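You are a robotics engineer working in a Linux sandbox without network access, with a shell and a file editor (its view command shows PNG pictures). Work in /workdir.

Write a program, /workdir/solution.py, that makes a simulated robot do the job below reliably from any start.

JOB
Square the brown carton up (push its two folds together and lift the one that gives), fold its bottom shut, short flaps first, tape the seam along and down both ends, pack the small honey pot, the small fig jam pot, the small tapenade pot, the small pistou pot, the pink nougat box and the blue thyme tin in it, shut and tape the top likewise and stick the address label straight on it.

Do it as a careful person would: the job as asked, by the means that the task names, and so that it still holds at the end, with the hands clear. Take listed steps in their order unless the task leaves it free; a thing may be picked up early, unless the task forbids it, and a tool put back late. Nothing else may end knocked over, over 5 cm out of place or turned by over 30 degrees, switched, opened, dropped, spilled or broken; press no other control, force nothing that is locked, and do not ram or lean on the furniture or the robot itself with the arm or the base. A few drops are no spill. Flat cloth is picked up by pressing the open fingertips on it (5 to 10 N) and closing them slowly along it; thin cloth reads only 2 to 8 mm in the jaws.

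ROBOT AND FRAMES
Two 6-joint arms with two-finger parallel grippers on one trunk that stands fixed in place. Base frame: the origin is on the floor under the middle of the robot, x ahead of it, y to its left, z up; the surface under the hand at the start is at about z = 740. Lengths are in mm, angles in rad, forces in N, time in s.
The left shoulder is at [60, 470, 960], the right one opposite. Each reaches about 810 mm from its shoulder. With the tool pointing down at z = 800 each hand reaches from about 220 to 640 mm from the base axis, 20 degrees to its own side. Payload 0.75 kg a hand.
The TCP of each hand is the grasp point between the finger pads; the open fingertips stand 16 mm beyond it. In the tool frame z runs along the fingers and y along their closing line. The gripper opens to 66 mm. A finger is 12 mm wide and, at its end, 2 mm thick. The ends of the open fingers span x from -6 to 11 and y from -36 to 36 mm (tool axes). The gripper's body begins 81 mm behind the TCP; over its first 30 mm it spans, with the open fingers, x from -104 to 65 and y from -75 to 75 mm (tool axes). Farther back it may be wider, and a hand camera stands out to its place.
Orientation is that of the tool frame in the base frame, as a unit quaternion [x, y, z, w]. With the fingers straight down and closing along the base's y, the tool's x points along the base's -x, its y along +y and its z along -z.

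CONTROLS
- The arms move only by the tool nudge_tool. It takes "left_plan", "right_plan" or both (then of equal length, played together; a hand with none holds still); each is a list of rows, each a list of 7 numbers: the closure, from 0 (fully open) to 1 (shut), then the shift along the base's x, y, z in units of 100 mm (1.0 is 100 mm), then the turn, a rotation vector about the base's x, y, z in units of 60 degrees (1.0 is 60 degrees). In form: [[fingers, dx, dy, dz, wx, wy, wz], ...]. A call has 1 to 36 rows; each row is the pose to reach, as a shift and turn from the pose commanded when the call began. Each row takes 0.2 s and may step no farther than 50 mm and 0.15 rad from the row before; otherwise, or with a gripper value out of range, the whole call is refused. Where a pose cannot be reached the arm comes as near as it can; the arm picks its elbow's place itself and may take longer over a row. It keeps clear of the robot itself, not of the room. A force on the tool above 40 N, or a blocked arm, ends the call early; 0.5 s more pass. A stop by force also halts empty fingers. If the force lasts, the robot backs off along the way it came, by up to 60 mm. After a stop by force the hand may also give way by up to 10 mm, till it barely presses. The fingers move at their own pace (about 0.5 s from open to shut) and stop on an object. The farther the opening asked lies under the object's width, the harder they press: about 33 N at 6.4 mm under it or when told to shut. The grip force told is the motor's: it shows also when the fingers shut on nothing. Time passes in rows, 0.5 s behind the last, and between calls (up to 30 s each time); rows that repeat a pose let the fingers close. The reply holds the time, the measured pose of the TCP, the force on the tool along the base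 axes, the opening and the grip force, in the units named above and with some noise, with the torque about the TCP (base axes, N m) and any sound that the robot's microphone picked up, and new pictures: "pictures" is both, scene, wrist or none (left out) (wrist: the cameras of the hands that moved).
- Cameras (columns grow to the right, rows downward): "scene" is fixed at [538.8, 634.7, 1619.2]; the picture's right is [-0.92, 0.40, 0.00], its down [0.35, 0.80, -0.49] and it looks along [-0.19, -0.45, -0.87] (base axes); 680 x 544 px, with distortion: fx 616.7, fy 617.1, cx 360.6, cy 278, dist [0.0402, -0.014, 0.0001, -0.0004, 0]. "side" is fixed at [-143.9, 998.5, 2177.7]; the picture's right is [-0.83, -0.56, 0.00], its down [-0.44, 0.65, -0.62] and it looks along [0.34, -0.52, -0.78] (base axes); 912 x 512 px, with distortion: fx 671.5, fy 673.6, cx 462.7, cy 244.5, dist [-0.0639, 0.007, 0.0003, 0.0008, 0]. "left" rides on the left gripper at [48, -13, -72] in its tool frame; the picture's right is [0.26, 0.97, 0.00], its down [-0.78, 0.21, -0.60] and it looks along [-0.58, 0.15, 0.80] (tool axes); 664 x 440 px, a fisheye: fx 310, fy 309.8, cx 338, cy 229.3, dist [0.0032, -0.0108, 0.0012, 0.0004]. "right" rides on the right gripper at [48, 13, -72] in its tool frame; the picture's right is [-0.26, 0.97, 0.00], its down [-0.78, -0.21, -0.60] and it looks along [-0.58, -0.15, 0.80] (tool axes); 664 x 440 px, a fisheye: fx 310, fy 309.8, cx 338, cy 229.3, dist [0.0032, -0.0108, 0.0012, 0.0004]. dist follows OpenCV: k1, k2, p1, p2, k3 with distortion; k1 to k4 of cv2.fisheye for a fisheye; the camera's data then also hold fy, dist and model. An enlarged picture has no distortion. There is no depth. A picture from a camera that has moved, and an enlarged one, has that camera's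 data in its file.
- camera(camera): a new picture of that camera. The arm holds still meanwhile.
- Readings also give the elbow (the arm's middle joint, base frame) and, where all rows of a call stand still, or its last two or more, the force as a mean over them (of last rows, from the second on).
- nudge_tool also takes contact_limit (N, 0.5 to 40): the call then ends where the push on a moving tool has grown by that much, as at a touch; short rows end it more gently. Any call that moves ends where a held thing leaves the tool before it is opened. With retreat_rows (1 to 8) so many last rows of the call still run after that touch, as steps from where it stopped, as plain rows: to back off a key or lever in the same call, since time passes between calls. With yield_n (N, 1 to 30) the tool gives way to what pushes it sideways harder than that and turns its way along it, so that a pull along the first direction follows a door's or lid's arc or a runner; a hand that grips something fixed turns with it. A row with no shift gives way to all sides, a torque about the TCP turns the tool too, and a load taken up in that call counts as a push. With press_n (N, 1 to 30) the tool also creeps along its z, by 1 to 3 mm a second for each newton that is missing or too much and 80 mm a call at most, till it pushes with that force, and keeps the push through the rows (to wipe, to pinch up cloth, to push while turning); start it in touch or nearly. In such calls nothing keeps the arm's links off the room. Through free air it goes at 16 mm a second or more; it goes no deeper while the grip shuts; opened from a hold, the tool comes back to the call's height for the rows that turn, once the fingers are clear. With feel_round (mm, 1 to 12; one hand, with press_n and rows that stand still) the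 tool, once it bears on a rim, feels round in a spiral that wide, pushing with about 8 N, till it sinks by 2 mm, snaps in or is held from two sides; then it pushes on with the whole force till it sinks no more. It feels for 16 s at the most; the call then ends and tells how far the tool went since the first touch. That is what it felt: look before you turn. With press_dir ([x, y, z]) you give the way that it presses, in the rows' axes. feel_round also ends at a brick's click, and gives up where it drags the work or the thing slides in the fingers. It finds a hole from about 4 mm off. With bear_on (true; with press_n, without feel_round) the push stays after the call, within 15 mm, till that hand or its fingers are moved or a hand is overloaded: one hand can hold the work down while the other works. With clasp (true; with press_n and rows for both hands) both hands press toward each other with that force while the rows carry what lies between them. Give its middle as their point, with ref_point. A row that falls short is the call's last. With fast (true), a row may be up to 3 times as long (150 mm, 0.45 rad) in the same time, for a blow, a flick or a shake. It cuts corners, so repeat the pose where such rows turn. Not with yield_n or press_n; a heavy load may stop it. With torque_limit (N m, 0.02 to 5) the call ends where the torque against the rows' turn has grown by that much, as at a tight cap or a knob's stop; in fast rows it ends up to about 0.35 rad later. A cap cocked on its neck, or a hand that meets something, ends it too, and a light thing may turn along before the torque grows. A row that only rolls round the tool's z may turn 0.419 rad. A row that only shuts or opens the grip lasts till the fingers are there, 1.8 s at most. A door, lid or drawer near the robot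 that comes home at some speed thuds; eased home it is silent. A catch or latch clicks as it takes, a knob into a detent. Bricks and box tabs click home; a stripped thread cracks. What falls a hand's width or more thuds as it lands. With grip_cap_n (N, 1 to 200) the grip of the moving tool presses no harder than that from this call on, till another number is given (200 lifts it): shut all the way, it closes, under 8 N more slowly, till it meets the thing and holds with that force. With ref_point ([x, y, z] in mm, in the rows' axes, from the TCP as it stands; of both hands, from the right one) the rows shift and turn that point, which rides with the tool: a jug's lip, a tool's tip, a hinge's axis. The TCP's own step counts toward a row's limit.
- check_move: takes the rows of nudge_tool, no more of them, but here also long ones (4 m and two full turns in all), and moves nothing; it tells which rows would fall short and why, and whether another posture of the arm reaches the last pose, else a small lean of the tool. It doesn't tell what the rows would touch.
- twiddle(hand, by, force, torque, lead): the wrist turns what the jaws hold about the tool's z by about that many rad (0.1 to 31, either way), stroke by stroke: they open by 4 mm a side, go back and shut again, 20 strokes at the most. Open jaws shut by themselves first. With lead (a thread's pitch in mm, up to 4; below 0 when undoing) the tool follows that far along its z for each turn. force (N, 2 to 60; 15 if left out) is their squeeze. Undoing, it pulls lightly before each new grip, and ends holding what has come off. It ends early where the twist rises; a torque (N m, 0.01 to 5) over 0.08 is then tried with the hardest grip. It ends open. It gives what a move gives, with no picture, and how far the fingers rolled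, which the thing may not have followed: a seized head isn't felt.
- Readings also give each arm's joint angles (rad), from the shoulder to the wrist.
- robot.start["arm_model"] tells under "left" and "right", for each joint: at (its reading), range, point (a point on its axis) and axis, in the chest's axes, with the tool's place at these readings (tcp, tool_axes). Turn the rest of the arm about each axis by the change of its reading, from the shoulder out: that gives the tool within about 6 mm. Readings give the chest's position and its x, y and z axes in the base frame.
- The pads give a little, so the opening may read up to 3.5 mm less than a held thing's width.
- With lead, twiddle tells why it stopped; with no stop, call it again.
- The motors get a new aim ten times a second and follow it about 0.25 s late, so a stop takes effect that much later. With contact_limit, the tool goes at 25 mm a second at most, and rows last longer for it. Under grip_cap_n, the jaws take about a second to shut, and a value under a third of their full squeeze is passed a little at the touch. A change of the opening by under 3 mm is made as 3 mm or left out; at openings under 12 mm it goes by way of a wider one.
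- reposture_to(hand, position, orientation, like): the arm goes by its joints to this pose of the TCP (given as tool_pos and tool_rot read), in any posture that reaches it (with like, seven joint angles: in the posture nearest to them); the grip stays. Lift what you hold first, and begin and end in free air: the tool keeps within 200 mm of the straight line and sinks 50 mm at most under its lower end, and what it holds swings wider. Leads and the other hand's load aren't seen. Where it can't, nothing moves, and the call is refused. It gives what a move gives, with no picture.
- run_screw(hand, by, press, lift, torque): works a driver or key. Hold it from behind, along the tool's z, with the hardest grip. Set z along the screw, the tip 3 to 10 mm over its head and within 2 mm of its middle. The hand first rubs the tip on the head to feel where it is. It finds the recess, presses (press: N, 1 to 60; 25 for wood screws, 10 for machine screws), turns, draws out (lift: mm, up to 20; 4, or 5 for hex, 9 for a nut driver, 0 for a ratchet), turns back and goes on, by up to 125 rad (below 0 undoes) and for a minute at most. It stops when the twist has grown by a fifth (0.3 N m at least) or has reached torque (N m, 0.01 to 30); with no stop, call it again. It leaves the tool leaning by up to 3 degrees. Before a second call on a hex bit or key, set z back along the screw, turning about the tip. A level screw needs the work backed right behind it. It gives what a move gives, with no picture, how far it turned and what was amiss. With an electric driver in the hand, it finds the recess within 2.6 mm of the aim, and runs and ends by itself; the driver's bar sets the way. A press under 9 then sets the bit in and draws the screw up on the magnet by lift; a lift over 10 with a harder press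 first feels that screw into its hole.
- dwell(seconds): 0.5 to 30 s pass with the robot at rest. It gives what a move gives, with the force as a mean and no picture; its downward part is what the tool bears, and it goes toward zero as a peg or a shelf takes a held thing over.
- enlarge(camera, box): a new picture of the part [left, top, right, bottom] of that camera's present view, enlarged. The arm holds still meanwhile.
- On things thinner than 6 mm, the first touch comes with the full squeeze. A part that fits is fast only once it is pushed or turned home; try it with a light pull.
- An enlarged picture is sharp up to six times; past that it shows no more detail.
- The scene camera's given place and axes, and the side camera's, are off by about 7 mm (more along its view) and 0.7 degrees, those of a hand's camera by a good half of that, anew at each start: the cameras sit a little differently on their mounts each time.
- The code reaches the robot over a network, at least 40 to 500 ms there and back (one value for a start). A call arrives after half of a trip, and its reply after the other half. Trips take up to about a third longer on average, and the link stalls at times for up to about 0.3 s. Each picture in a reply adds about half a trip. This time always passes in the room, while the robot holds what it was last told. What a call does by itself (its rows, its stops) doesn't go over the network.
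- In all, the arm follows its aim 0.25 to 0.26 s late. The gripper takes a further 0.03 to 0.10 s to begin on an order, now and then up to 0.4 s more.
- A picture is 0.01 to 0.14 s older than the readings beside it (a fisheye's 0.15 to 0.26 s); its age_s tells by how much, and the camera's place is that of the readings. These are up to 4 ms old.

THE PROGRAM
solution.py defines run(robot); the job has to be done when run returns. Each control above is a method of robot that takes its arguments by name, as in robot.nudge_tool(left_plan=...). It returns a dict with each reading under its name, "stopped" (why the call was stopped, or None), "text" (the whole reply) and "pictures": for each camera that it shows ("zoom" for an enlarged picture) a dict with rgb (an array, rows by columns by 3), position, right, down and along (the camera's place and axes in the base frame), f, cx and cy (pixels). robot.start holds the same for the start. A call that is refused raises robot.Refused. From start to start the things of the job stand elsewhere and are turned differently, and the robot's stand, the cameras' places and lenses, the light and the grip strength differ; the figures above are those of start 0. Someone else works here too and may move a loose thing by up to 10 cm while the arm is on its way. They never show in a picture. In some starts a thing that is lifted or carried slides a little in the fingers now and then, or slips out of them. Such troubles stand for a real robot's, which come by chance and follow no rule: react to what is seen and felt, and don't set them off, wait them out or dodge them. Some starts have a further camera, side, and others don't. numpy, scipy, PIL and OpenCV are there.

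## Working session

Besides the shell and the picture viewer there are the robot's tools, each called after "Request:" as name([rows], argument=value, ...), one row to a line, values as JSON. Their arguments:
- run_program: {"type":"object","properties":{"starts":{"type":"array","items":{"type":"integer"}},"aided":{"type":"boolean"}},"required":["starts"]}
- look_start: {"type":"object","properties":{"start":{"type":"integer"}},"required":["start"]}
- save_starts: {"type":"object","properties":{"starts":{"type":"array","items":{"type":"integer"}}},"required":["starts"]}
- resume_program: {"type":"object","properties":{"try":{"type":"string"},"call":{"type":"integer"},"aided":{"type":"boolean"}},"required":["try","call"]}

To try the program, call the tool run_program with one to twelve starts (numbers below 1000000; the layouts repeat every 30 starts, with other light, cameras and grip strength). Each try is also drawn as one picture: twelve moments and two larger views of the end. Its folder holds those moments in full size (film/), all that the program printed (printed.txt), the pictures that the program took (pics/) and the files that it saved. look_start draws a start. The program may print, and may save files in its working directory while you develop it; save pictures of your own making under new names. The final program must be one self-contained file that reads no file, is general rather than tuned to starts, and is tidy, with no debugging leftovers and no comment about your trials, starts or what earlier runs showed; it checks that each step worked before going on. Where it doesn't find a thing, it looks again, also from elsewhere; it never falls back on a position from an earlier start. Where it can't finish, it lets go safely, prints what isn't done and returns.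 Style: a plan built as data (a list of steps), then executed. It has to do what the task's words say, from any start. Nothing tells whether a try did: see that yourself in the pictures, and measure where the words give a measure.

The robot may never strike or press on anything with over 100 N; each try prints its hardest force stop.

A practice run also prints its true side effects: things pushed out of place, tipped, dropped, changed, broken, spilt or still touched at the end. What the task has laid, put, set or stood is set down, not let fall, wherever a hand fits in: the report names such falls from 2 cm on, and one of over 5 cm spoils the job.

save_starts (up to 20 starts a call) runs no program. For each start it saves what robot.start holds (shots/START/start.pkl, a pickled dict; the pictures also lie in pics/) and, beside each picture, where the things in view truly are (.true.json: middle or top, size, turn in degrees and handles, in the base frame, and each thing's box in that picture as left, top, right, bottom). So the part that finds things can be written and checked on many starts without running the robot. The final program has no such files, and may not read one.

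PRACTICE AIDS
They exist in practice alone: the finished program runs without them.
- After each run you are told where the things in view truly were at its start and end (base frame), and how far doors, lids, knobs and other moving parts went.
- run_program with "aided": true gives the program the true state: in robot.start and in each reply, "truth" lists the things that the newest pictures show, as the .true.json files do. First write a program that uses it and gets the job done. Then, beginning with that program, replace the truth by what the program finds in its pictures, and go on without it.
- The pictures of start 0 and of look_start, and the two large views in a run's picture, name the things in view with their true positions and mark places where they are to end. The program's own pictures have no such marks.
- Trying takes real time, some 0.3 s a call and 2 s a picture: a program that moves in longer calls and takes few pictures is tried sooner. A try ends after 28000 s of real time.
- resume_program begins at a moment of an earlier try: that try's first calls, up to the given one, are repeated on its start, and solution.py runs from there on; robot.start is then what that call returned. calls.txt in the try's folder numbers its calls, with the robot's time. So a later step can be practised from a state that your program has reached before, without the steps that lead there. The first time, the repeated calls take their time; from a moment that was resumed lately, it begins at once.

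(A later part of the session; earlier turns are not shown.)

```bash
cd /workdir && cat lib/f_eyes.py
```

```text
# ---------------------------------------------------------------- finding things

def flat_edges():
    """The outline of the flat carton's upper layer, with the slots between its flaps."""
    half = [(42, 105.4), (42, 102.3), (138.5, 102.3), (138.5, -82.2), (48, -82.2), (48, -88.3), (142.3, -88.3),
            (142.3, -292.7), (45.5, -292.7), (45.5, -295.5)]
    return polygon([(x, y, TABLE + np.interp(y, (-85, 105), (13.5, 7))) for x, y in [(-x, y) for x, y in half] + half[::-1]], 8)


def finger_edges():
    """The two edges that the hand's camera sees of each open finger, in the tool's frame."""
    t = np.linspace(.12, 1, 14)[:, None]
    lines = (vec(4.96, 29.98, 12), vec(-4.14, 32.35, -14), -X - Y), (vec(11.6, 31.16, 12), vec(17.14, 41.55, -14), X + Y)
    return np.concatenate([np.stack([a + (b - a) * t, unit(b - a) + 0 * t, out + 0 * t]) * [1, s, 1] for a, b, out in lines for s in (-1, 1)], 1)


FLAT_EDGES, FINGER_EDGES = flat_edges(), finger_edges()
ARM_SPREAD = vec(1, 1, 1, 2, 2, 4, 4, 4, 4, .4, .4, .4, .4, .4, .4, .2, .2, .2)


def fit_camera(view, camera, edges, like, spread):
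    """Shift and turn a camera until the edges lie on those in its picture. Gives the change and the match."""
    view, found = copy.copy(view), []

    def nudged(x):
        return camera[0] + x[:3], expm(np.radians(x[3:])) @ camera[1]

    def measure(x, reach):
        view.camera = nudged(x)
        found.append(Match(view, edges, like, reach))
        return lambda x: found[-1].misfit(edges[0], nudged(x))

    x = refine(np.zeros(6), spread, measure, (25, 18, 12, 8, 5, 3, 3))
    return x, found[-1]


def camera_mount(views):
    """How a hand's camera is off its given place, from where it sees the open fingers."""
    view = copy.copy(views[0])
    view.rgb, view.free = np.mean([v.rgb for v in views], 0), np.ones_like(view.free)
    return fit_camera(view, view.mount, FINGER_EDGES, dark, vec(2.6, 2.6, 2.6, .15, .15, .15))[0]


def find_flat(view, place, span):
    """The flat carton's rough place, and its outline in this picture."""
    place = search(view, FLAT_EDGES, brown, place, span, 14)
    return place, fit_camera(view, view.camera, moved(FLAT_EDGES, place), brown, vec(20, 20, 20, 4, 4, 4))[1]


def calibration(matches, mounts, place):
    """The errors of both arms and the flat carton's place that explain all views of it, and each view's misfit."""
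    def misfits(x):
        points, errors = moved(FLAT_EDGES, x[36:])[0], dict(zip(HANDS, (x[:18], x[18:36])))
        return [m.misfit(points, m.view.pose(errors[m.view.arm.name])) for m in matches]

    x = np.r_[np.zeros(12), mounts['left'], np.zeros(12), mounts['right'], place]
    x = refine(x, np.r_[ARM_SPREAD, ARM_SPREAD, 50, 50, 20], lambda *_: lambda x: np.concatenate(misfits(x)), (200, 60, 20, 6, 3, 3))
    return dict(zip(HANDS, (x[:18], x[18:36]))), x[36:], np.array([np.median(abs(r)) for r in misfits(x)])


# Views of the flat carton that tell the joints' errors apart: azimuth, elevation, distance, roll, wrist posture.
CALIBRATION_VIEWS = [(140, 55, 260, 150, 0), (200, 35, 390, 90, 0), (110, 40, 340, 120, 0), (120, 45, 390, 15, 0),
                     (130, 35, 410, -105, 1), (90, 40, 390, 165, 1), (80, 35, 400, -75, 1)]


class Eyes(Rig):
    """Takes the hands' cameras to where they see things, and keeps what is known of these."""

    def __init__(self, robot):
        super().__init__(robot)
        self.flat = self.carton = self.gun = self.label = None
        self.goods, self.packed, self.spots, self.guesses = {}, set(), [], []

    def viewpoint(self, hand, point, azimuth, elevation, distance, roll, pitch=24):
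        """The pose from which a hand's camera looks at a point; the azimuth runs from ahead round the hand's own side."""
        s = SIDE[hand]
        away = vec(cos(elevation) * cos(azimuth), s * cos(elevation) * sin(azimuth), sin(elevation))
        R = aim(-away, Z) @ rot(Z, roll * s) @ rot(Y, pitch)
        return point + away * distance - R @ vec(48, 0, -72), R, 0

    def view(self, hand):
        self.call('dwell', seconds=.5)
        return View(self.arms[hand], self.arms[OTHER[hand]], self.call('camera', camera=hand)['pictures'][hand])

    def look(self, hand, point, azimuth, elevation, distance):
        """A view of a point from about this direction, from a place that is easy to get to."""
        arm, options = self.arms[hand], []
        for a, e, roll in product((0, -20, 20, -45, 45), (0, -12, 12, -24), range(0, 360, 30)):
            pose = self.viewpoint(hand, point, azimuth + a, elevation + e, distance, roll, 18)
            try:
                postures = arm.joints(*pose[:2])
            except Trouble:
                continue
            options += [(abs(a) / 30 + abs(e) / 12 + abs(sin(roll)) / 2 + norm(q - arm.q) / 2, wrist, q, pose) for wrist, q in enumerate(postures)
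                        if (q > LIMITS[:, 0] + .15).all() and (q < LIMITS[:, 1] - .15).all() and abs(q[4]) > .3 and .75 < q[2] < 2.6]
        boxes = self.obstacles(hand)
        for _, wrist, q, pose in sorted(options, key=lambda o: o[0]):
            if arm.room(q[None], boxes, 66).min() > 28:
                self.travel(hand, pose, wrist=wrist)
                return self.view(hand)
        raise Trouble(f'the {hand} hand has no place to look from')

    def find(self, what, measure, hand, point, azimuth, elevation, distance):
        """Look from one direction after another till measure makes something of a view."""
        for turn, rise, farther in ((0, 0, 1), (-55, -10, 1.1), (50, -15, 1.1), (0, 15, 1.4), (-80, -25, 1.4), (-120, 5, 1.2), (20, -30, 1.3)):
            try:
                found = measure(self.look(hand, point, azimuth + turn, min(elevation + rise, 88), distance * farther))
            except Trouble:
                continue
            if found is not None:
                return found
        raise Trouble(f'{what} is not to be seen')

    def calibrate(self):
        """Find the flat carton and use it as the target that shows how the arms' readings are off."""
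        self.things['unknown'] = [box((150, -1000, TABLE), (1100, 1000, TABLE + 90))]
        place, span = vec(420, 95, 5), (110, 110, 30)
        place, _ = find_flat(self.view('right'), place, span)
        matches, mounts = [], {}
        for hand in HANDS[::-1]:
            views = []
            for *where, wrist in CALIBRATION_VIEWS:
                origin, axes = frame(place)
                try:
                    self.travel(hand, self.viewpoint(hand, origin - 95 * axes[:, 1], *where), wrist=wrist)
                except Trouble:
                    continue
                views.append(self.view(hand))
                match = find_flat(views[-1], place, (110, 110, 30))[1]
                if match.share > .45:
                    matches.append(match)
            if sum(m.view.arm.name == hand for m in matches) < 4:
                raise Trouble(f'the {hand} camera did not see the flat carton')
            mounts[hand] = camera_mount(views)
            self.travel(hand, self.viewpoint(hand, vec(450, 380 * SIDE[hand], 770), 180, 75, 300, 180))
        errors, self.flat, misfits = calibration(matches, mounts, place)
        if np.sort(misfits)[-2] > 1.6:
            raise Trouble('the views of the flat carton disagree')
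        for hand, arm in self.arms.items():
            arm.errors = errors[hand]
            arm.goal = arm.pose()
        self.things['carton'] = flat_boxes(self.flat)

    def survey(self):
        """Find the label on its feeder, the tape gun, and the goods on their board."""
        self.label = self.find('the label', lambda view: place_label(view, vec(500, -290, 0), (130, 110, 35)), 'right', vec(500, -285, LABEL_TOP), 180, 70, 420)
        self.things['feeder'] = feeder_boxes(self.label)
        self.see_gun(self.label + vec(80, -190, 0), (110, 80, 35), 380)
        for name in GOODS:
            if name not in self.goods:
                self.see_good(name, np.mean([*self.goods.values()], 0) if self.goods else vec(430, 410, 0), 420)
        self.spots = [place[:2] for place in self.goods.values()]
        middle, size, turn = cv2.minAreaRect(np.float32(self.spots))
        half = vec(*size) / 2 + 45
        self.things['board'] = [box((*-half, 0), (*half, BOARD - TABLE), *frame((*middle, turn)))]
        del self.things['unknown']

    def expect(self, carton):
        self.carton, self.things['carton'] = carton, carton.boxes()
        return carton

    def see_flat(self):
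        origin, axes = frame(self.flat)
        self.flat = self.find('the flat carton', lambda view: place_flat(view, self.flat), 'right', origin - 95 * axes[:, 1], 150, 58, 330)
        self.things['carton'] = flat_boxes(self.flat)
        return self.flat

    def see_carton(self, hand):
        point = vec(*self.carton.middle[:2], (TABLE + max(b[0][2] for b in self.carton.boxes()) + 55) / 2)

        def seen_by(hand):
            return self.find('the carton', lambda view: place_carton(view, self.carton, self.guesses), hand, point, 125, 50, 420)

        try:
            self.expect(seen_by(hand))
        except Trouble:
            other = self.arms[OTHER[hand]]
            if len(other.cargo) or other.push.any():
                raise
            self.expect(seen_by(other.name))
        self.guesses = []
        return self.carton

    def see_gun(self, place, span, distance):
        origin, axes = frame(place, GUN_LEVEL)
        self.gun = self.find('the tape gun', lambda view: place_gun(view, place, span), 'right', origin + axes @ vec(-160, 40, 0), 150, 65, distance)
        self.things['gun'] = gun_boxes(self.gun)

    def see_good(self, name, place, distance):
        """Find one of the goods near a place, and note where the others are that are not packed yet."""
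        def hidden(view, other):
            return sample(view.free, view.project(25 * RING + vec(*self.goods[other][:2], BOARD + GOODS[other][2]))).min() < .5

        def measure(view):
            known = [other for other in self.goods if other != name]
            seen = {other: place_good(view, other, self.goods.get(other, place), 120 if other in known else 200, BOARD)
                    for other in GOODS if other not in self.packed and not (other in known and hidden(view, other))}
            seen = {other: found for other, found in seen.items() if found is not None}
            seen = {other: found for other, found in seen.items()
                    if other not in PALE or sum(norm((found - p)[:2]) < 30 for p in seen.values()) == 1}
            for other, found in seen.items():
                self.goods[other], self.things[other] = found, [good_box(other, found)]
            return seen.get(name)

        return self.find(f'the {name}', measure, 'left', vec(*place[:2], BOARD + 30), 170, 70, distance)

    def fallen_in(self, view, name, place, span, lid):
        foot = BOARD if box_distance(vec(*place[:2], BOARD - 1), self.things['board'][0]) < 0 else TABLE
        view.hide(view.covered(self.obstacles(but=('table', 'board', 'card', name))))
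        return place_fallen(view, name, place, span, foot, lid)

    def see_fallen(self, name, lid):
        """Find one of the goods anywhere on its side of the table and any way up, from afar and then from close by."""
        def seen(place, span, azimuth, distance):
            return self.find(f'the {name}', lambda view: self.fallen_in(view, name, place, span, lid), 'left',
                             vec(*place[:2], BOARD + 15), azimuth, 70, distance)

        return seen(seen(vec(430, 340), 280, 150, 440)[0], 40, 110, 240)
```

```bash
cd /workdir && sed -n 1,110p lib/g_job.py
```

```text
# ---------------------------------------------------------------- the work

SQUARED_Y = -14  # where the carton stands once it is squared
GUN_ROLL = [(0, 0, 0), (8, 3, 0), (16, 6, 0), (30, 10, -3), (45, 15, -6), (60, 22, -10), (70, 30, -14)]  # from lying to held
GUN_CREEP = vec(8, 0, 0)  # how far the gun works its way out of the grip while taping
LANDING, TOP_END = 91, 93  # how far from the seam's middle the roller comes down on it and leaves it
LEG_START, LEG_END, LEG_PRESS = 25, 53, 5.6  # the roller's way on an end wall, below its height on the seam, and its push
TURNING_PITCHES = [(41, -49), (-49, 41), (41, 41), (-49, -49), (20, 20), (0, 0), (-25, -25)]  # of a hand that takes a thing up and sets it down
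LABEL_ASIDE = 38  # from the seam to the label's middle


class Job(Eyes):
    """The steps of the job. Each looks before it acts, and checks what it has done."""

    level = 0  # how much higher than expected the right hand has felt the flat carton
    holding = False  # whether the left hand lies on the carton's flaps
    labelled = False  # whether the label has been brought to the carton
    gun_home, stowed = None, True  # where the tape gun belongs, and whether it has been left there
    nod = slid = 0  # how far the tape gun has turned and slid in the grip
    veer = 0  # how far its roller has been seen to veer aside on the far end
    sway = drift = 0  # how far the carton's top has swayed aside on the open flaps below, and how much of that along the seam
    doubted = None  # a place at which one of the goods was not made out from close by

    def attempt(self, title, method, args):
        """Do a step. If it fails, take the hands back, look at the carton again and try anew. Tells whether it worked."""
        for again in range(5):
            try:
                if again:
                    self.recover()
                getattr(self, method)(**args)
                return True
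            except Trouble as trouble:
                print(f'Could not {title}: {trouble}.')
        return False

    def recover(self):
        free = ['right'] if self.holding else HANDS
        for h in free:
            self.withdraw(h)
        if self.carton and not self.holding:
            self.see_carton('left')

    def give_up(self):
        """Put the tape gun down if it is held, and take the hands away."""
        acts = [(self.put_gun, ())] * (self.arms['right'].load is not None) + [(self.withdraw, (h,)) for h in HANDS] + [(self.park, (HANDS,))]
        for act, args in acts:
            try:
                act(*args)
            except Trouble as trouble:
                print(f'While letting go: {trouble}.')

    def park(self, hands):
        for h in hands:
            self.travel(h, tip_at(vec(340, 340 * SIDE[h], 980), DOWN, 0))

    def pinch_flap(self, hand, pose):
        """Slide the half-open fingers over a flap's edge and shut them on it."""
        self.go(**{hand: (*pose[:2], .5)}, step=16)
        self.go(**{hand: (*pose[:2], 1)}, hold=2)
        if not 1 < self.arms[hand].gap < 6:
            raise Trouble(f'the {hand} hand missed the flap')

    # ------------------------------------------------------------ squaring

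    def squaring(self, place, along, angle, press=0, bend=0, off=(0, 0), up=(0, 0)):
        """Both hands at the folds of the carton, which lay flat at this place and is open by an angle. The right one presses
        toward the wall's foot and bends the creases; the left one holds against it and slides the carton toward the table's middle."""
        origin, axes = frame(place)
        slide = (SQUARED_Y - place[1]) * np.interp(angle, (20, 60), (0, 1))
        force = press * vec(0, cos(angle), -sin(angle)) + bend * vec(0, sin(angle), cos(angle))
        against = force[1] - .4 * force[2] * np.interp(angle, (15, 25, 60, 70, 86), (0, 1, 1, 0, -.5))
        left = vec(along, LONG + CARD * sin(angle) + off[0] + slide, 2.5 + up[0])
        right = vec(along, slide - LONG - 2 * WIDE * cos(angle) - off[1], CARD - .4 + 2 * WIDE * sin(angle) + up[1] + self.level)
        tilts = np.interp(angle, (30, 60, 84), (17, 22, 28)), np.interp(angle, (10, 45, 87, 112), (14, 35, 40, 32))
        return {'left': tip_at(origin + axes @ left, axes @ rot(X, -tilts[0]) @ aim(-Z, -Y), 1, (9, 0, 16), axes @ (-max(against, 0) * Y)),
                'right': tip_at(origin + axes @ right, axes @ rot(X, tilts[1]) @ DOWN, 0, (0, -33, 16), axes @ force)}

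    def squaring_ease(self, place, along):
        way = [self.squaring(place, along, 2, off=(7, 7))] + [self.squaring(place, along, a) for a in (12, 20, 32, 50, 86)]
        rim = box_skin(flat_boxes(place)[0], 15)
        room = min(box_distance(rim, b).min() for b in self.obstacles(but=('table', 'carton')))
        return sum(self.ease(h, [w[h] for w in way], ['carton']) for h in HANDS) - max(0, .4 - room / 40) ** 2

    def slide_flat(self):
        """Slide the flat carton, by two fingertips on it, to where the hands get at both its folds."""
        options = [(vec(x, y, 0), along) for x in (360, 380, 400) for y in range(50, 160, 10) for along in (0, -25)]
        goal, self.along = max(options, key=lambda o: self.squaring_ease(*o) - abs(o[0] - (405, 90, 0)).sum() / 5000 + o[1] / 5000)
        for _ in range(4):
            place = self.see_flat()
            if (abs(place - goal) < (10, 6, 2.5)).all():
                return

            def tips(t, up=0, force=0):
                out = {}
                for h, y in (('left', 20), ('right', -220)):
                    a, b, p = (origin + axes @ vec(0, y, 12 + up) for origin, axes in map(frame, (place, goal, place + t * (goal - place))))
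                    out[h] = tip_at(p, rot(X, -8 * SIDE[h]) @ DOWN, 1, force=force * (.4 * (t > 0) * (b - a) / max(norm(b - a), 5) - Z))
                return out

            for h in HANDS:
                self.travel(h, tips(0, 70)[h], tips(1)[h])
            self.go(**tips(0), step=15)
            self.go(**tips(0, 0, 9))
            self.level = np.clip(self.lag('right')[2], -2.5, 2.5)
            self.go(**{h: [tips(t, 0, 9)[h] for t in (.02, .25, .5, .75, 1)] for h in HANDS}, step=8)
            self.go(**{h: [tips(1)[h], tips(1, 70)[h]] for h in HANDS}, step=15)
            self.flat, self.things['carton'] = goal, flat_boxes(goal)
        raise Trouble('the flat carton does not slide into place')
```

```bash
cd /workdir && grep -n "    def " lib/g_job.py && cat lib/h_plan.py lib/i_run.py
```

```text
25:    def attempt(self, title, method, args):
37:    def recover(self):
44:    def give_up(self):
53:    def park(self, hands):
57:    def pinch_flap(self, hand, pose):
66:    def squaring(self, place, along, angle, press=0, bend=0, off=(0, 0), up=(0, 0)):
79:    def squaring_ease(self, place, along):
85:    def slide_flat(self):
94:            def tips(t, up=0, force=0):
111:    def square(self):
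113:        def hands(*state, **more):
116:        def opening(*angles):
120:        def in_folds():
153:    def tip(self, place, axes, contact):
164:        def hands(t, up=0, out=0, force=0):
184:    def other_end(self):
189:    def swing(self, place):
193:        def hand(t, back=0, grip=1, up=0):
208:    def push(self, hand, wall, place, slope):
212:        def at(t, out=0, up=0, force=0):
224:    def shove(self, hand, place, slope):
237:    def spread(self):
241:        def pinch(angle, back=0, grip=1, force=0):
254:    def fold_short(self, most, tilts, lean, aside):
259:        def hand(h, angle, off=3, up=65):
267:        def both(angles, *more):
282:    def holder(self, x, y, z, force=0, along=0, grip=0):
287:    def fold_long(self, tilt, most, eye):
291:        def presser(z):
295:        def pinch(h, angle, back=0, grip=1):
300:        def fold(h):
306:        def on_flap(angle, off=3):
335:    def hold_down(self):
343:    def gun_pose(self, roll, pitch, yaw, up=0, aside=0):
350:    def take_gun(self):
378:    def put_gun(self):
388:    def stow_gun(self):
398:    def roller(self, x, z, pitch, along=0, down=0):
409:    def tape(self, **how):
436:    def roll_tape(self, weight, lead, pitch):
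441:        def roller(x, z, *more):
444:        def lag():
447:        def press(way, x, z, pitch, along, down, nod=0):
457:        def aside(view, z):
460:        def steer(right):
494:    def pack(self, name, spot, grips):
498:        def see_inside(span):
508:    def grasp(self, name, width, skin):
520:    def release(self, gap):
524:    def reach_for(self, middle, R, closed=0):
528:    def ease_at(self, name, middle, R):
531:    def turning_grip(self, name, middle, lying):
543:    def turn_over(self, name, lid):
580:    def stand_up(self, name):
590:    def fetch(self, name, end, grips):
594:        def closure(spare):
597:        def hand(p, axes, grip, up=0, closed=None):
600:        def way(place, turn, grip):
653:    def wiper(self, x, y, z, force=0):
656:    def see_label(self, z, droop, span):
661:        def measure(view):
667:    def lay_label(self):
673:        def hand(tilt):
676:        def pinch(x, z, tilt, grip=None):
679:        def lay(x, z, tilt):
708:    def stick_label(self):

# ---------------------------------------------------------------- the plan

def both(*row):
    return {'left': row, 'right': row}


PLAN = [
    ('find the flat carton', 'calibrate', {}),
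    ('find the goods, the tape gun and the label', 'survey', {}),
    ('slide the flat carton clear', 'slide_flat', {}),
    ('square the carton up', 'square', {}),
    ('stand it on its top', 'tip', dict(place=vec(410, 30), axes=rot(Z, 90), contact=(0, -40, 0))),
    ('fold the short bottom flaps', 'fold_short', dict(most=128, tilts=both(45, 45, 38, 16), lean=both(0, 0, 0, 0), aside=both(0, 0, 0, 0))),
    ('turn the seam away from the robot', 'swing', dict(place=vec(402, -48))),
    ('fold the long bottom flaps', 'fold_long', dict(tilt=75, most=82, eye=1)),
    ('take the tape gun', 'take_gun', {}),
    ('tape the bottom', 'tape', dict(weight=25, lead=4, pitch=38)),
    ('put the tape gun back', 'stow_gun', {}),
    ('turn to the top', 'other_end', {}),
    ('lay the carton on its end wall', 'tip', dict(place=vec(390, 0), axes=rot(Y, 90), contact=(-40, 0, -15))),
    ('stand it on its bottom', 'tip', dict(place=vec(392, 28), axes=EYE3, contact=(-45, 0, 30))),
    ('push it toward the goods', 'shove', dict(hand='right', place=vec(398, 75), slope=30)),
    ('pack the honey pot', 'pack', dict(name='honey pot', spot=(65, -31), grips=[(342, 21, -8)])),
    ('pack the fig jam pot', 'pack', dict(name='fig jam pot', spot=(65, 31), grips=[(30, 24, 4)])),
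    ('pack the tapenade pot', 'pack', dict(name='tapenade pot', spot=(7, -33), grips=[(150, -18, 12)])),
    ('pack the pistou pot', 'pack', dict(name='pistou pot', spot=(7, 33), grips=[(210, -18, -12)])),
    ('pack the nougat box', 'pack', dict(name='nougat box', spot=(-62, -27), grips=[(180, 9, 12), (0, -30, -10)])),
    ('pack the thyme tin', 'pack', dict(name='thyme tin', spot=(-62, 27), grips=[(180, 9, -12), (0, -30, 10)])),
    ('push it back if it has been shifted', 'shove', dict(hand='right', place=vec(398, 75), slope=30)),
    ('bend the left top flap out of the way', 'spread', {}),
    ('fold the short top flaps', 'fold_short', dict(most=112, tilts={'left': (0, -3, 0, 6), 'right': (35, 37, 36, 32)},
                                                    lean={'left': (20, 10, 3, 3), 'right': (20, 15, 7, 7)},
                                                    aside={'left': (15, -8, -4, -4), 'right': (-20, -10, -7, -7)})),
    ('push the carton toward the tape gun', 'shove', dict(hand='left', place=vec(400, -28), slope=13)),
    ('fold the long top flaps', 'fold_long', dict(tilt=60, most=61, eye=-1)),
    ('take the tape gun', 'take_gun', {}),
    ('tape the top', 'tape', dict(weight=20, lead=10, pitch=42)),
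    ('put the tape gun back', 'stow_gun', {}),
    ('stick the label on', 'stick_label', {}),
    ('take the hands away', 'park', dict(hands=HANDS)),
]


def run(robot):
    job = Job(robot)
    for k, step in enumerate(PLAN):
        if not job.attempt(*step):
            job.give_up()
            print('Not done:', '; '.join(title for title, _, _ in PLAN[k:]))
            return
    print('The carton is packed, taped and labelled.')
```

```bash
cd /workdir && sed -n 488,652p lib/g_job.py
```

```text
        press(X, -end, -LEG_START, pitch, LEG_PRESS, 1, 6)
        self.go(right=roller(-end, -LEG_END, pitch, LEG_PRESS, 1), step=5)
        self.go(right=[roller(-end, -LEG_END, 48, 5), roller(-end - 2, -LEG_END, 56, 4), roller(-end - 5, -LEG_END, 64, 4)], step=8, turn=4)

    # ------------------------------------------------------------ the goods

    def pack(self, name, spot, grips):
        """Set one of the goods on a spot of the carton's floor. Grips are the ways the hand can stand there: yaw, pitch, lean."""
        end = self.carton.at(*spot, CARD / 2 - SHORT_RIM)

        def see_inside(span):
            self.find(f'the packed {name}', lambda view: place_good(view, name, end, span, end[2]), 'left', self.carton.middle, 110, 82, 300)

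        if name in self.packed:
            with suppress(Trouble):
                return see_inside(120)
            self.packed.remove(name)
        self.fetch(name, end, grips)
        see_inside(30)

    def grasp(self, name, width, skin):
        """Shut the left hand gently on one of the goods, which has this width between the fingers and these points on its skin."""
        arm = self.arms['left']
        if self.lag('left')[2] > 7:
            raise Trouble(f'the fingers did not get round the {name}')
        self.go(left=(None, None, 1), hold=5, limits={'grip_cap_n': 12})
        if abs(arm.gap - width + 2) > 6:
            self.release(width + 17)
            raise Trouble(f'the hand missed the {name}')
        self.things.pop(name, None)
        arm.cargo, arm.load = (skin - arm.goal[0]) @ arm.goal[1], (.1, 16 * Z)

    def release(self, gap):
        self.arms['left'].unload()
        self.go(left=(None, None, max(0, 1 - gap / 66)), hold=3, limits={'grip_cap_n': 200})

    def reach_for(self, middle, R, closed=0):
        """The left hand over and at one of the goods."""
        return [tip_at(middle + 8 * R[:, 2] + up * Z, R, closed) for up in (75, 0)]

    def ease_at(self, name, middle, R):
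        return self.ease('left', self.reach_for(middle, R), [name, 'board'])

    def turning_grip(self, name, middle, lying):
        """The hand's axes as it takes one of the goods up and as it sets it down, so that it turns toward upright if there
        is room for that, and the width between the fingers."""
        size, picks = GOODS[name], []
        for turn, k, side in product(range(0, 180, 20) if size is POT and abs(lying[2, 2]) > .5 else [0], range(3), (1, -1)):
            axes = rot(Z, turn) @ lying
            for pitches in TURNING_PITCHES * int(size[k] < 50 and abs(axes[2, k]) < .5):
                before, after = (aim(-Z, side * np.cross(axes[:, k], Z)) @ rot(Y, pitch) for pitch in pitches)
                _, y, z = (after @ before.T @ axes)[2]
                picks.append((self.ease_at(name, middle, before) + .06 * z - .03 * abs(y), before, after, size[k]))
        return max(picks, key=lambda pick: pick[0])[1:]

    def turn_over(self, name, lid):
        """Move one of the goods from where it lies to a free spot of the board, turning it on the way.
        Takes the way that its top is thought to face, and gives the way it faces then."""
        size, seen = GOODS[name], self.see_fallen(name, lid)
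        for _ in range(3):
            middle, lying = seen
            self.things[name] = [(middle, lying, size / 2)]
            before, after, width = self.turning_grip(name, middle, lying)
            self.travel('left', *self.reach_for(middle, before))
            self.settle('left')
            seen = self.fallen_in(self.view('left'), name, middle, 40, lying[:, 2]) or seen
            if norm(seen[0] - middle) < 15 and abs(np.diag(seen[1].T @ lying))[2 * (size is POT):].min() > .97:
                break
        else:
            raise Trouble(f'it is not clear how the {name} lies')
        turned, (above, down) = after @ before.T @ lying, self.reach_for(seen[0], before, None)
        self.go(left=[above, down], step=8)
        self.grasp(name, width, box_skin((seen[0], lying, .45 * size), 15))
        puts = [(vec(*spot, BOARD + abs(turned[2]) @ size / 2 - 3), rot(Z, yaw)) for spot in self.spots for yaw in range(0, 360, 30)]
        end, yaw = max(puts, key=lambda put: self.ease_at(name, put[0], put[1] @ after)
                       + (turned[2, 2] < .5) * self.ease_at(name, put[0], put[1] @ before) / 4)
        try:
            self.go(left=above, step=15)
            way = self.reach_for(end, yaw @ after, 1)
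            self.travel('left', *way)
            self.settle('left')
            self.go(left=way[1], step=8)
        except Trouble:
            if self.arms['left'].load:
                self.go(left=[above, down], step=15)
            raise
        finally:
            self.release(66)
        self.shift('left', 75 * Z, step=15)
        self.goods[name], self.things[name] = end * [1, 1, 0], [(end, yaw @ turned, size / 2)]
        return yaw @ turned[:, 2]

    def stand_up(self, name):
        """The place of one of the goods. If it is not seen standing where it was, it is sought and turned till it stands."""
        lid = Z
        for _ in range(6):
            if lid[2] > .5:
                with suppress(Trouble):
                    return self.see_good(name, self.goods[name], 300)
            lid = self.turn_over(name, lid)
        raise Trouble(f'the {name} does not stand up')

    def fetch(self, name, end, grips):
        arm, carton, size = self.arms['left'], self.carton, GOODS[name]
        hold = vec(0 if size is POT else 14, 0, size[2] - 18)

        def closure(spare):
            return max(0, 1 - (size[1] + spare) / 66)

        def hand(p, axes, grip, up=0, closed=None):
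            return tip_at(p + axes @ hold + up * Z, axes @ grip, closed)

        def way(place, turn, grip):
            start, axes = frame((*place[:2], place[2] + turn), BOARD)
            back, clear = wrap(heading(carton.axes[:, 0]) - place[2] - turn), (start[1] - carton.middle[1] - 195) / (start[1] - end[1])
            return [hand(start, axes, grip, up, closed) for up, closed in ((60, closure(17)), (40, None), (0, None), (60, None))] + [
                hand(start + t * (end - start), rot(Z, back * t) @ axes, grip, 205) for t in np.linspace(np.clip(clear, 0, .5), 1, 4)]

        place = self.stand_up(name)
        options = [(turn, rot(Z, yaw) @ aim(-Z, X) @ rot(Y, pitch) @ rot(X, lean), k) for k, (yaw, pitch, lean) in enumerate(grips)
                   for turn in range(0, 360, 20 if size is POT else 180)]
        turn, grip, _ = max(options, key=lambda o: self.ease('left', way(place, *o[:2]), [name, 'board']) - abs(wrap(place[2] + o[0])) / 20000 - .03 * o[2])
        above, hover, *rest = way(place, turn, grip)
        if self.ease('left', [above, rest[0]], [name, 'board']) < -.16:
            self.turn_over(name, Z)
            raise Trouble(f'the {name} stood too near other things')
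        self.travel('left', above, *rest, hand(end, carton.axes, grip))
        self.go(left=hover, step=15)
        self.settle('left')
        seen = place_good(self.view('left'), name, place, 30, BOARD)
        if seen is None and self.doubted is not None and norm((place - self.doubted)[:2]) < 4:
            seen = place
        if seen is None or norm((seen - place)[:2]) > 14 or abs(wrap(seen[2] - place[2], 180)) > 12:
            self.doubted = place
            raise Trouble(f'the {name} is not where it was')
        place = vec(*seen[:2], place[2] + wrap(seen[2] - place[2], 180))
        _, hover, down, *carry = way(place, turn, grip)
        self.go(left=[hover, down], step=8)
        self.grasp(name, size[1], box_skin(good_box(name, place), 15))
        inside = (arm.skin(arm.follow([*carry, hand(end, carton.axes, grip)], arm.q)[-1:], size[1] + 8)[0] - carton.middle) @ carton.axes
        inside = inside[inside[:, 2] < RIM + FLAP]
        middle = end - carton.axes @ ((inside.min(0) + inside.max(0)) / 2 * [1, 1, 0])
        try:
            self.go(left=[*carry, hand(middle, carton.axes, grip, 205)])
            self.settle('left')
            self.go(left=[hand(p, carton.axes, grip, up) for p, up in ((middle, 56), (end, 50), (end, 10))], step=12)
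            self.go(left=hand(end, carton.axes, grip, -5), step=4)
            if self.lag('left')[2] > 16:
                raise Trouble(f'the {name} does not reach the floor of the carton')
        except Trouble:
            here = arm.pose()[0]
            if arm.load:
                back = carry[:1] + [w for w in carry[1:] if norm((w[0] - down[0])[:2]) < norm((here - down[0])[:2])]
                self.go(left=[(vec(*here[:2], back[-1][0][2]), None), *back[::-1], down], step=15)
            elif abs(here[1] - carton.middle[1]) < WIDE + 40:
                self.packed.add(name)
            self.release(size[1] + 12)
            raise
        arm.unload()
        self.packed.add(name)
        self.go(left=hand(end, carton.axes, grip, -3, closure(9)), hold=3)
        self.go(left=[hand(p, carton.axes, grip, up) for p, up in ((end, 40), (middle, 56), (middle, 205))], step=15, limits={'grip_cap_n': 200})

    # ------------------------------------------------------------ the label
```

```bash
cd /workdir && cat lib/z_dev.py && cat t114.py t115.py t107.py && cat vv.py && cat mk3.sh
```

```text
import pickle, time, traceback
from scipy.optimize import least_squares
np.set_printoptions(precision=1, suppress=True, linewidth=200)
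V = vec
def I(a): return str(np.round(np.array(a, float)).astype(int).tolist()).replace(' ', '')
class Dev(Job):
    class Blank: camera = (X, EYE3); free = np.ones((9, 9), np.float32); project = lambda s, p: 0 * p[:, :2] + 3
    def __init__(s, robot):
        s.n = 0; s.log = {}; s.metas = {}; s.top = False; s.gauge = np.zeros(3); s.step = 0; s.known = {}; s.tag = ''; s.trace = []
        Job.__init__(s, robot); s.note({})
        if STATE:
            arms = STATE.pop('arms'); s.__dict__.update(STATE)
            for h in HANDS: s.arms[h].__dict__.update(arms[h])
            s.note({}); s.packed = set(s.packed); s.spots = s.spots or [p[:2] for p in s.goods.values()]
    def note(s, r):
        Job.note(s, r); T = s.last.get('truth') or []
        s.now = {t['name']: t for t in (T['things'] if isinstance(T, dict) else T)}; s.known.update(s.now)
    def call(s, name, **k):
        r = Job.call(s, name, **k); s.n += 1
        extra = [l for l in r['text'].split('\n') if l and not l.startswith(('stops so far', 'stopped in', 'clock', 'left_', 'right_', 'chest', 'left joints', 'right joints'))]
        s.trace.append(dict(n=s.n, step=s.step, name=name, t=s.last['clock'], extra=extra, truth=s.now, goal={h: a.goal for h, a in s.arms.items()}, lag={h: s.lag(h) for h in HANDS}, pose={h: a.pose() for h, a in s.arms.items()}, gap={h: a.gap for h, a in s.arms.items()}, force={h: s.last[h + '_ft_force'] for h in HANDS}, torque={h: s.last[h + '_ft_torque'] for h in HANDS}, rlag=s.lag('right', -GUN_HOLD @ GUN_GRIP), grasp={h: s.last[h + '_grasp_force'] for h in HANDS}))
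        if r['stopped']: print(f'#{s.n} STOPPED', end=' ')
        return r
    def go(s, *a, **k):
        Job.go(s, *a, **k); s.trace[-1].update(lag={h: s.lag(h) for h in HANDS}, rlag=s.lag('right', -GUN_HOLD @ GUN_GRIP))
    def lag(s, *a): return np.zeros(3) if DRY else Job.lag(s, *a)
    def save(s):
        s.log[s.n] = pickle.dumps({**{k: v for k, v in s.__dict__.items() if k not in ('robot', 'guesses', 'last', 'log', 'metas', 'trace', 'arms', 'carton', 'now')}, 'carton': s.carton and s.carton.__dict__, 'arms': {h: a.__dict__ for h, a in s.arms.items()}})
        if not DRY: pickle.dump(s.log, open('states.pkl', 'wb')); pickle.dump(s.metas, open('metas.pkl', 'wb')); pickle.dump(s.trace, open('trace.pkl', 'wb'))
    def view(s, hand):
        s.call('dwell', seconds=.5); pic = s.call('camera', camera=hand)['pictures'][hand]
        s.metas[s.n] = dict(h=hand, tag=s.tag, step=s.step, pic={k: v for k, v in pic.items() if k != 'rgb'}, truth=s.now, gauge=s.gauge, top=s.top, flat=s.flat, gun=s.gun, label=s.label, goods=dict(s.goods),
                            carton=s.carton and dict(s.carton.__dict__), **{k: {h: getattr(a, k) for h, a in s.arms.items()} for k in ('q', 'gap', 'errors', 'cargo', 'grip')})
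        return Dev.Blank() if DRY else View(s.arms[hand], s.arms[OTHER[hand]], pic)
    def rows(s, ways, step, turn, start='goal'):
        r = Job.rows(s, ways, step, turn, start)
        if start == 'goal': s.watch(r)
        return r
    def watch(s, rows):
        if not DRY: return
        Qs = {h: s.arms[h].follow(rows[h], s.arms[h].q) for h in rows}
        for h, Q in Qs.items():
            a = s.arms[h]; gap = 66 * (1 - rows[h][-1][2]) if not len(a.cargo) else 30; w = {}
            if ((Q < LIMITS[:, 0] + .03) | (Q > LIMITS[:, 1] - .03)).any() or abs(Q[:, 4]).min() < .25 or Q[:, 2].min() < .72 or abs(np.diff(Q, axis=0, prepend=a.q[None])).max() > .5: NEAR.append((s.step, h[0], 'LIMIT', int(np.degrees(min(np.minimum(Q - LIMITS[:, 0], LIMITS[:, 1] - Q).min(), abs(Q[:, 4]).min() - .25, Q[:, 2].min() - .72))), s.n, I(np.degrees(Q[[0, -1]]))))
            for name, bs in s.things.items():
                if name not in SKIP and name != PLAN[s.step][2].get('name') and (name, PLAN[s.step][1]) != ('gun', 'take_gun') and (name, PLAN[s.step][1]) != ('gun', 'stow_gun'):
                    d = a.room(Q, bs, gap).min()
                    if d < 8: NEAR.append((s.step, h[0], name, round(d), s.n, ''))
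            o = OTHER[h]; d = min(a.room(Q[k:k + 1], s.arms[o].boxes(Qs[o][k] if o in Qs else None), gap).min() for k in range(0, len(Q), 2))
            if d < 12 and PLAN[s.step][1] != 'tape': NEAR.append((s.step, h[0], 'arm', round(d), s.n, ''))
    # ---- truth in the calibrated frame
    def point(s, p): return rot(Z, s.gauge[2]) @ V(*p) + V(*s.gauge[:2], 0)
    def place(s, name, turn=0, off=(0, 0, 0)):
        t = s.known[name]; a = t['yaw'] + turn + s.gauge[2]; return V(*(s.point(t['centre']) + rot(Z, a) @ off)[:2], a)
    def true_carton(s, k):
        ends = ('top', 'bottom') if s.top else ('bottom', 'top'); W = dict(left='front', right='back', far='right' if s.top else 'left', near='left' if s.top else 'right'); T = s.now
        def make(x): return k.but(k.middle[:2] + x[:2], rot(Z, x[2]) @ k.axes, x[3])
        def res(x):
            c = make(x); r = [x / 1000]
            for n, w in W.items():
                t = T.get('brown carton' + (f' {w} wall' if w != 'front' else ''))
                if t: r.append(c.wall(n)[0] - s.point(t['centre']))
                for e, end in zip((1, -1), ends):
                    t = T.get(f'brown carton {w} {end} flap')
                    if t: r.append(c.flap(n, 0, e)[0] - s.point(t['pivot']))
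            return np.concatenate(r)
        o = least_squares(res, np.zeros(4)); c = make(o.x)
        return c.but(**{n: T[f'brown carton {w} {ends[0]} flap']['now'] for n, w in W.items() if f'brown carton {w} {ends[0]} flap' in T}), o.x, abs(o.fun).max(), len(o.fun) // 3 - 1
    def calibrate(s):
        if DRY:
            s.things['unknown'] = []; s.flat = s.place('brown carton', 90); s.things['carton'] = flat_boxes(s.flat); return
        s.tag = 'cal'; Job.calibrate(s)
        if not s.known: return
        t = s.place('brown carton', 90); s.gauge[2] = s.flat[2] - t[2]; s.gauge[:2] = s.flat[:2] - s.point(V(*t[:2], 0))[:2]
    def look(s, hand, *a):
        s.tag = 'look'; return Job.look(s, hand, *a)
    def other_end(s): Job.other_end(s); s.top = True
    def true_good(s, n):
        name = [m for m in s.known if n in m][0]; t = s.known[name]; p = s.place(name, 90 * (t['size'][0] < t['size'][1])); p[2] *= GOODS[n] is not POT; return p
def noted(tag, *args):
    if not DRY: m = G.metas[G.n]; m['tag'] = tag; m.setdefault('asked', []).append((tag, *args))
def near(p, place, span): return p if (abs(p - place)[:2] <= np.broadcast_to(span, 3)[:2]).all() else None
REAL = dict(flat=place_flat, carton=place_carton, gun=place_gun, label=place_label, good=place_good, tape=is_taped, aside=roller_aside)
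def report(what, f, name, true, lim=(5, 5, 2.5)):
    if f is None: print(f'({what} unseen #{G.n})', end=' ')
    elif any(name in n for n in G.now):
        e = f - true(); e[2] = wrap(e[2], 180)
        if (abs(e) > lim).any(): print(f'({what} err {I(e)} #{G.n})', end=' ')
    return f
def place_flat(view, place):
    noted('flat', place)
    return place if DRY else report('flat', REAL['flat'](view, place), 'carton back wall', lambda: G.place('brown carton', 90))
def place_carton(view, carton, guesses):
    noted('carton')
    if DRY: return carton
    c = REAL['carton'](view, carton, guesses)
    if c is None: print(f'(carton unseen #{G.n})', end=' '); return c
    d = np.r_[(c.middle - carton.middle)[:2], np.degrees(logm(c.axes @ carton.axes.T))[2], c.skew, [c.flaps[n] - carton.flaps[n] for n in FLAPS]]
    if (abs(d) > (20, 20, 5, 8, 9, 9, 6, 6)).any(): print(f'(carton off {I(d)})', end=' ')
    if G.now:
        t, x, r, n = G.true_carton(c); e = np.r_[-x[:3], c.skew - x[3], [c.flaps[n] - t.flaps[n] for n in FLAPS]]
        if n > 2 and (r > 6 or (abs(e) > (5, 6.5, 2.2, 4, 9, 9, 7, 7)).any()): print(f'(carton err {I(e)} res {r:.0f} #{G.n})', end=' ')
    return c
def place_gun(view, place, span):
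    noted('gun', place, span)
    if not DRY: return report('gun', REAL['gun'](view, place, span), 'tape gun', lambda: G.place('red tape gun', 0, (141.5, -50.5, 0)), (8, 8, 2.5))
    if 'red tape gun' not in G.known: G.known['red tape gun'] = dict(centre=V(*G.known['address label']['centre']) + (-52 - 40 * (SN % 3 - 1), -141, 0), yaw=0)
    return G.place('red tape gun', 0, (141.5, -50.5, 0))
def place_label(view, place, span, level=LABEL_TOP):
    noted('label', place, span, level)
    if DRY: return G.place('address label', 90) if level == LABEL_TOP else place
    f = report('label', REAL['label'](view, place, span, level), 'address label', lambda: G.place('address label', 90))
    if level != LABEL_TOP and f is not None: print('label', I(f - place), end=' ')
    return f
def place_good(view, name, place, span, foot):
    noted('good', name, place, span, foot)
    if DRY: return V(*place[:2], 0) if foot != BOARD else G.true_good(name)
    f = REAL['good'](view, name, place, span, foot)
    if f is None and span > 50 and name != PLAN[G.step][2].get('name'): return f
    if f is not None and foot != BOARD and norm(f[:2] - place[:2]) > 8: print(f'(in {I(f[:2] - place[:2])})', end=' ')
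    return report(name, f, name, lambda: G.true_good(name), (5, 5, 4))
REAL['fallen'] = place_fallen
def place_fallen(view, name, place, span, foot, lid):
    noted('fallen', name, place, span, foot, lid); f = REAL['fallen'](view, name, place, span, foot, lid); t = [t for n, t in G.now.items() if n.endswith(name)]
    print(f'<{span}#{G.n}', '-' if f is None else I(f[0] - G.point(t[0]['centre']) if t else f[0]) + I(10 * f[1][:, 2]), end='> '); return f
def is_taped(view, carton, part):
    noted('tape', part); ok = DRY or REAL['tape'](view, carton, part)
    if not ok: print(f'({part} unseen #{G.n})', end=' ')
    return ok
def roller_aside(view, carton, x, z, e):
    noted('roller', x, z)
    if DRY: return 6
    y = REAL['aside'](view, carton, x, z, e); k = G.now.get('red tape gun'); t = ''
    if k:
        R = G.arms['right'].pose()[1] @ GUN_GRIP.T; h = G.point(k['handles'][0]); d = unit(G.point(k['centre']) - h); w = unit(R[:, 2] - d * (R[:, 2] @ d)); u = rot(w, -10.36) @ d
        t = I((h + 234.5 * u - 33.5 * np.cross(w, u) - carton.at(0, 0, RIM + 14)) @ carton.axes)
    print(f'roller{y:.0f}{"?" * (y is e)}{t}', end=' '); return y
REAL['top'] = top_aside
def top_aside(view, carton):
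    noted('top')
    if DRY: return 0
    y = REAL['top'](view, carton); f = [t for n, t in G.now.items() if n in [f'brown carton {w} {"top" if G.top else "bottom"} flap' for w in ('front', 'back')]]
    t = np.mean([(lambda y: y - 48.5 * np.sign(y))(((G.point(t['centre']) - carton.middle) @ carton.axes)[1]) for t in f] or [99])
    print(f'sway{y:.0f}/{t:.0f}', end=' '); return y
NEAR = []; SKIP = ('carton', 'table')
def run(robot):
    global G
    G = g = Dev(robot)
    if isinstance(g.carton, dict): k = Carton((0, 0), EYE3); k.__dict__.update(g.carton); g.carton = k
    if STATE and 'holding' not in STATE: g.holding = PLAN[g.step][1] in ('take_gun', 'tape')
    try:
        for g.step in range(g.step, min(LAST + 1, len(PLAN))):
            g.save(); print(f'{g.step}#{g.n}', end=' ')
            if not g.attempt(*PLAN[g.step]):
                print('\nDRY TROUBLE' if DRY else 'GAVE UP', g.step, g.n); g.give_up(); g.n += .5; return
        g.step += 1; print(f'[end] #{g.n} {g.last["clock"]:.0f}s')
    finally: g.save()
from vv import *
def ends(v,name,f,foot):
    c=LID_CONTRAST[name]; o,A=frame(f,foot+42); out=[]
    def col(u,vs): return colours(sample(v.rgb,v.project(o+np.array([(u,w,0) for w in vs])@A.T)))
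    side=np.mean([np.median((colours(sample(v.rgb,v.project(o+np.array([(u,s*14,0) for u in range(-12,13,3)])@A.T)))-colours(sample(v.rgb,v.project(o+np.array([(u,s*8.5,0) for u in range(-12,13,3)])@A.T))))@unit(c)) for s in(-1,1)])
    for s in(-1,1): out.append(np.median((col(s*21.3,range(-6,7,2))-col(s*16.5,range(-6,7,2)))@unit(c)))
    return min(out)/side
G=place_good.__globals__; G['place_burnt']=lambda *a:None; fl=G['find_labels']; last=[]
def spy(*a): last[:]=fl(*a); return last
G['find_labels']=spy; R={}
part=int(sys.argv[1])
D=[d for d in sorted(glob.glob('runs/*_start*')) if int(d[5:8]) in(85,92,100,108) and os.path.exists(d+'/metas.pkl')]
for d in D[part::2]:
    run,s=int(d[5:8]),int(d.split('start')[1])
    for v in views(run,s,lambda m:m.get('asked')):
        A=[a for a in v.m['asked'] if a[0]=='good' and 'pot' in a[1]]
        if v.m['step'] in(16,17,18,19) and len(A)>1 and run!=108: continue
        for _,name,place,span,foot in A:
            f=place_good(v,name,place,span,foot); t=[t for n,t in v.m['truth'].items() if n.endswith(name)]
            if f is None: continue
            sc,p=min(last,key=lambda o:norm(V(*o[1][:2])-f[:2])); c=ends(v,name,p,foot)
            if t and t[0]['tilt']>20: print(v.n,name[:3],round(sc,2),round(c,2),end=' | ')
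            else: R.setdefault(name,[]).append((sc,c))
print()
for n,r in R.items(): r=np.array(r); print(n,len(r),'ends',np.sort(r[:,1])[:8].round(2).tolist(),np.median(r[:,1]).round(2))
# t115.py RUN S first last : all views w/ truth crop of the current good
from vv import *
ims=[];L=[]
for v in views(int(sys.argv[1]),int(sys.argv[2]),lambda m:m.get('asked')):
    if not int(sys.argv[3])<=v.n<=int(sys.argv[4]): continue
    name=PLAN[v.m['step']][2]['name']; t=[t for n,t in v.m['truth'].items() if n.endswith(name)]
    if not t: continue
    p=tpoint(v,t[0]['centre']); w=int(310*65/norm(p-v.camera[0])); ims.append(cv2.resize(cv2.getRectSubPix(bgr(v,True),(2*w,2*w),tuple(v.project(p))),(180,180))); L.append(f'{v.n}{v.tag[0]}')
show(ims,8,1,L)
# t107.py RUN S : place_fallen on views tagged 'fallen'
from vv import *
ims=[];L=[]
def prepared(run,s):
  for v in views(run,s,lambda m:m['tag']=='fallen'):
    name=v.m['asked'][0][1]; t=[t for n,t in v.m['truth'].items() if n.endswith(name)]
    if not t: continue
    t=t[0]; p=tpoint(v,t['centre']); far=norm(p-v.camera[0])>330
    c2=tplace(v,'brown carton'); boxes=[]
    if c2 is not None: boxes=v.carton.but(c2[:2]-(rot(Z,c2[2])@Y*96.7)[:2],rot(Z,c2[2])).boxes()
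    v.hide(v.covered(boxes or v.carton.boxes()))
    foot=BOARD if p[2]-(24.5 if 'pot' in name and 45<t['tilt']<135 else 22.5 if t['tilt']>45 else GOODS[name][2]/2)>744 else TABLE
    yield v,name,t,p,far,foot
if __name__=='__main__':
 for k in range(1,len(sys.argv),2):
  for v,name,t,p,far,foot in prepared(int(sys.argv[k]),int(sys.argv[k+1])):
    t0=time.time(); SH.clear(); f=place_fallen(v,name,V(430,360) if far else p[:2]+(8,-6),280 if far else 40,BOARD if far else foot,Z)
    print(v.n,name[:5],'far' if far else 'near',t['tilt'],'->',None if f is None else (I(f[0]-p),I(10*f[1][:,2])),np.round(SH,2),'%.0fs'%(time.time()-t0))
    im=bgr(v)
    if f is not None:
        size=GOODS[name]; rim = RING[::3] * size / 2 if size is POT else np.array([(x, y, 0) for x in (-.5, .5) for y in (-.5, .5)]) * size
        dots(im,v.project(contour(v.camera[0],np.vstack([rim-size*Z/2,rim+size*Z/2])@f[1].T+f[0])[0]),r=.4)
    w=int(310*55/norm(p-v.camera[0]))
    if f is None or norm((f[0]-p)[:2])>(12 if far else 4): ims.append(cv2.resize(cv2.getRectSubPix(im,(2*w,2*w),tuple(v.project(p))),(240,240),interpolation=cv2.INTER_CUBIC)); L.append(f'{name[:5]}#{v.n}')
 show(ims,6,1,L)
from off import *
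from mont import mont
def load_views(run,s):
    L=pickle.load(open('runs/%03d_start%d/views.pkl'%(run,s),'rb')); A={h:Arm(h) for h in HANDS}; out=[]
    for d in L:
        for h in HANDS:
            A[h].q=d['q'][h]; A[h].gap=d['gap'][h]; A[h].grip=1-min(d['gap'][h],66)/66
            if 'errors' in d: A[h].errors=d['errors'][h].copy(); A[h].cargo=d['cargo'][h]
        pic={**d['pic'],'rgb':cv2.imdecode(d['pic']['rgb'],1)}; v=View(A[d['h']],A[OTHER[d['h']]],pic); v.raw=pic['rgb']; v.tag=d['tag']; v.truth=d['truth']; v.d=d; out.append(v)
    return out,A
def bgr(v,mask=True):
    im=v.raw[...,::-1].copy()
    if mask: im[cv2.morphologyEx(v.free,cv2.MORPH_GRADIENT,np.ones((2,2)))>0]=(255,0,255)
    return im
def dots(im,uv,col=(0,0,255),r=1):
    for p in uv:
        if np.isfinite(p).all() and abs(p).max()<5000: cv2.circle(im,tuple(np.round(p*16).astype(int)),int(16*r),col,-1,cv2.LINE_AA,4)
    return im
def show(ims,cols,scale=1,labels=None): cv2.imwrite('/workdir/v/a.png',mont(ims,cols,scale,labels))
if os.path.exists('/workdir/v/a.png'): os.remove('/workdir/v/a.png')
def I(a): return str(np.round(np.array(a, float)).astype(int).tolist()).replace(' ', '')
def views(run,s,pick=lambda m:True):
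    """Views of a run (metas.pkl); v.m holds the meta, v.carton the expected carton."""
    d='/workdir/runs/%03d_start%d/'%(run,s); M=pickle.load(open(d+'metas.pkl','rb')); F=[f for f in sorted(glob.glob(d+'pics/*.png')) if not os.path.basename(f).startswith('000')]; out=[]
    for (n,m),f in zip(M.items(),F[-len(M):]):
        if not pick(m): continue
        A={h:Arm(h) for h in HANDS}
        for h in HANDS:
            for k in('q','gap','errors','cargo','grip'): setattr(A[h],k,m[k][h])
        pic={**m['pic'],'rgb':cv2.imread(f)[...,::-1]}; v=View(A[m['h']],A[OTHER[m['h']]],pic); v.raw=pic['rgb']; v.m=m; v.tag=m['tag']; v.n=n; v.name=f'{run}/{s}/{m["step"]}'; v.carton=None
        if m['carton']: v.carton=Carton((0,0),EYE3); v.carton.__dict__.update(m['carton'])
        out.append(v)
    return out
def tpoint(v,p): g=v.m['gauge']; return rot(Z,g[2])@V(*p)+V(*g[:2],0)
def tplace(v,name,turn=0,off=(0,0,0)):
    t=[t for n,t in v.m['truth'].items() if n.endswith(name)]
    if not t: return None
    t=t[0]; a=t['yaw']+turn+v.m['gauge'][2]; return V(*(tpoint(v,t['centre'])+rot(Z,a)@off)[:2],a)
#!/bin/bash
# mk3.sh LAST [run call start] : dev build into solution.py (extra overrides from exp/over.py)
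cd /workdir; cat lib/[a-y]_*.py lib/z_dev.py > solution.py
python3 - "$1" "$2" "$3" "$4" >> solution.py <<'P'
import sys,pickle,glob
print('DRY=False; LAST=%s'%sys.argv[1])
if not sys.argv[2]: print('STATE=None')
else:
    d=glob.glob('runs/%03d_start%s'%(int(sys.argv[2]),sys.argv[4]))[0]
    print('STATE=pickle.loads(%r)'%pickle.load(open(d+'/states.pkl','rb'))[int(sys.argv[3])])
P
[ -f exp/over.py ] && cat exp/over.py >> solution.py
true
```

```bash
cd /workdir && cp old/solution101.py solution.py && export OMP_NUM_THREADS=1 && time python3 t114.py 0 2>&1 | tail -8
```

```text
308 hon 0.75 -0.03 | 322 hon 0.65 -0.04 | 352 hon 0.64 -0.01 | 357 hon 0.63 0.0 | 369 hon 0.81 0.03 | 436 tap 0.7 0.03 | 451 tap 0.68 0.73 | 471 tap 0.7 -0.02 | 486 tap 0.77 0.72 | 
honey pot 45 ends [0.23, 0.45, 0.54, 0.57, 0.61, 0.62, 0.65, 0.66] 0.81
fig jam pot 51 ends [0.52, 0.55, 0.56, 0.56, 0.59, 0.63, 0.63, 0.71] 0.86
tapenade pot 45 ends [0.39, 0.49, 0.52, 0.52, 0.53, 0.55, 0.6, 0.62] 0.88
pistou pot 56 ends [0.6, 0.64, 0.69, 0.7, 0.7, 0.71, 0.72, 0.73] 0.84
real	2m3.860s
user	2m3.411s
sys	0m0.386s
```

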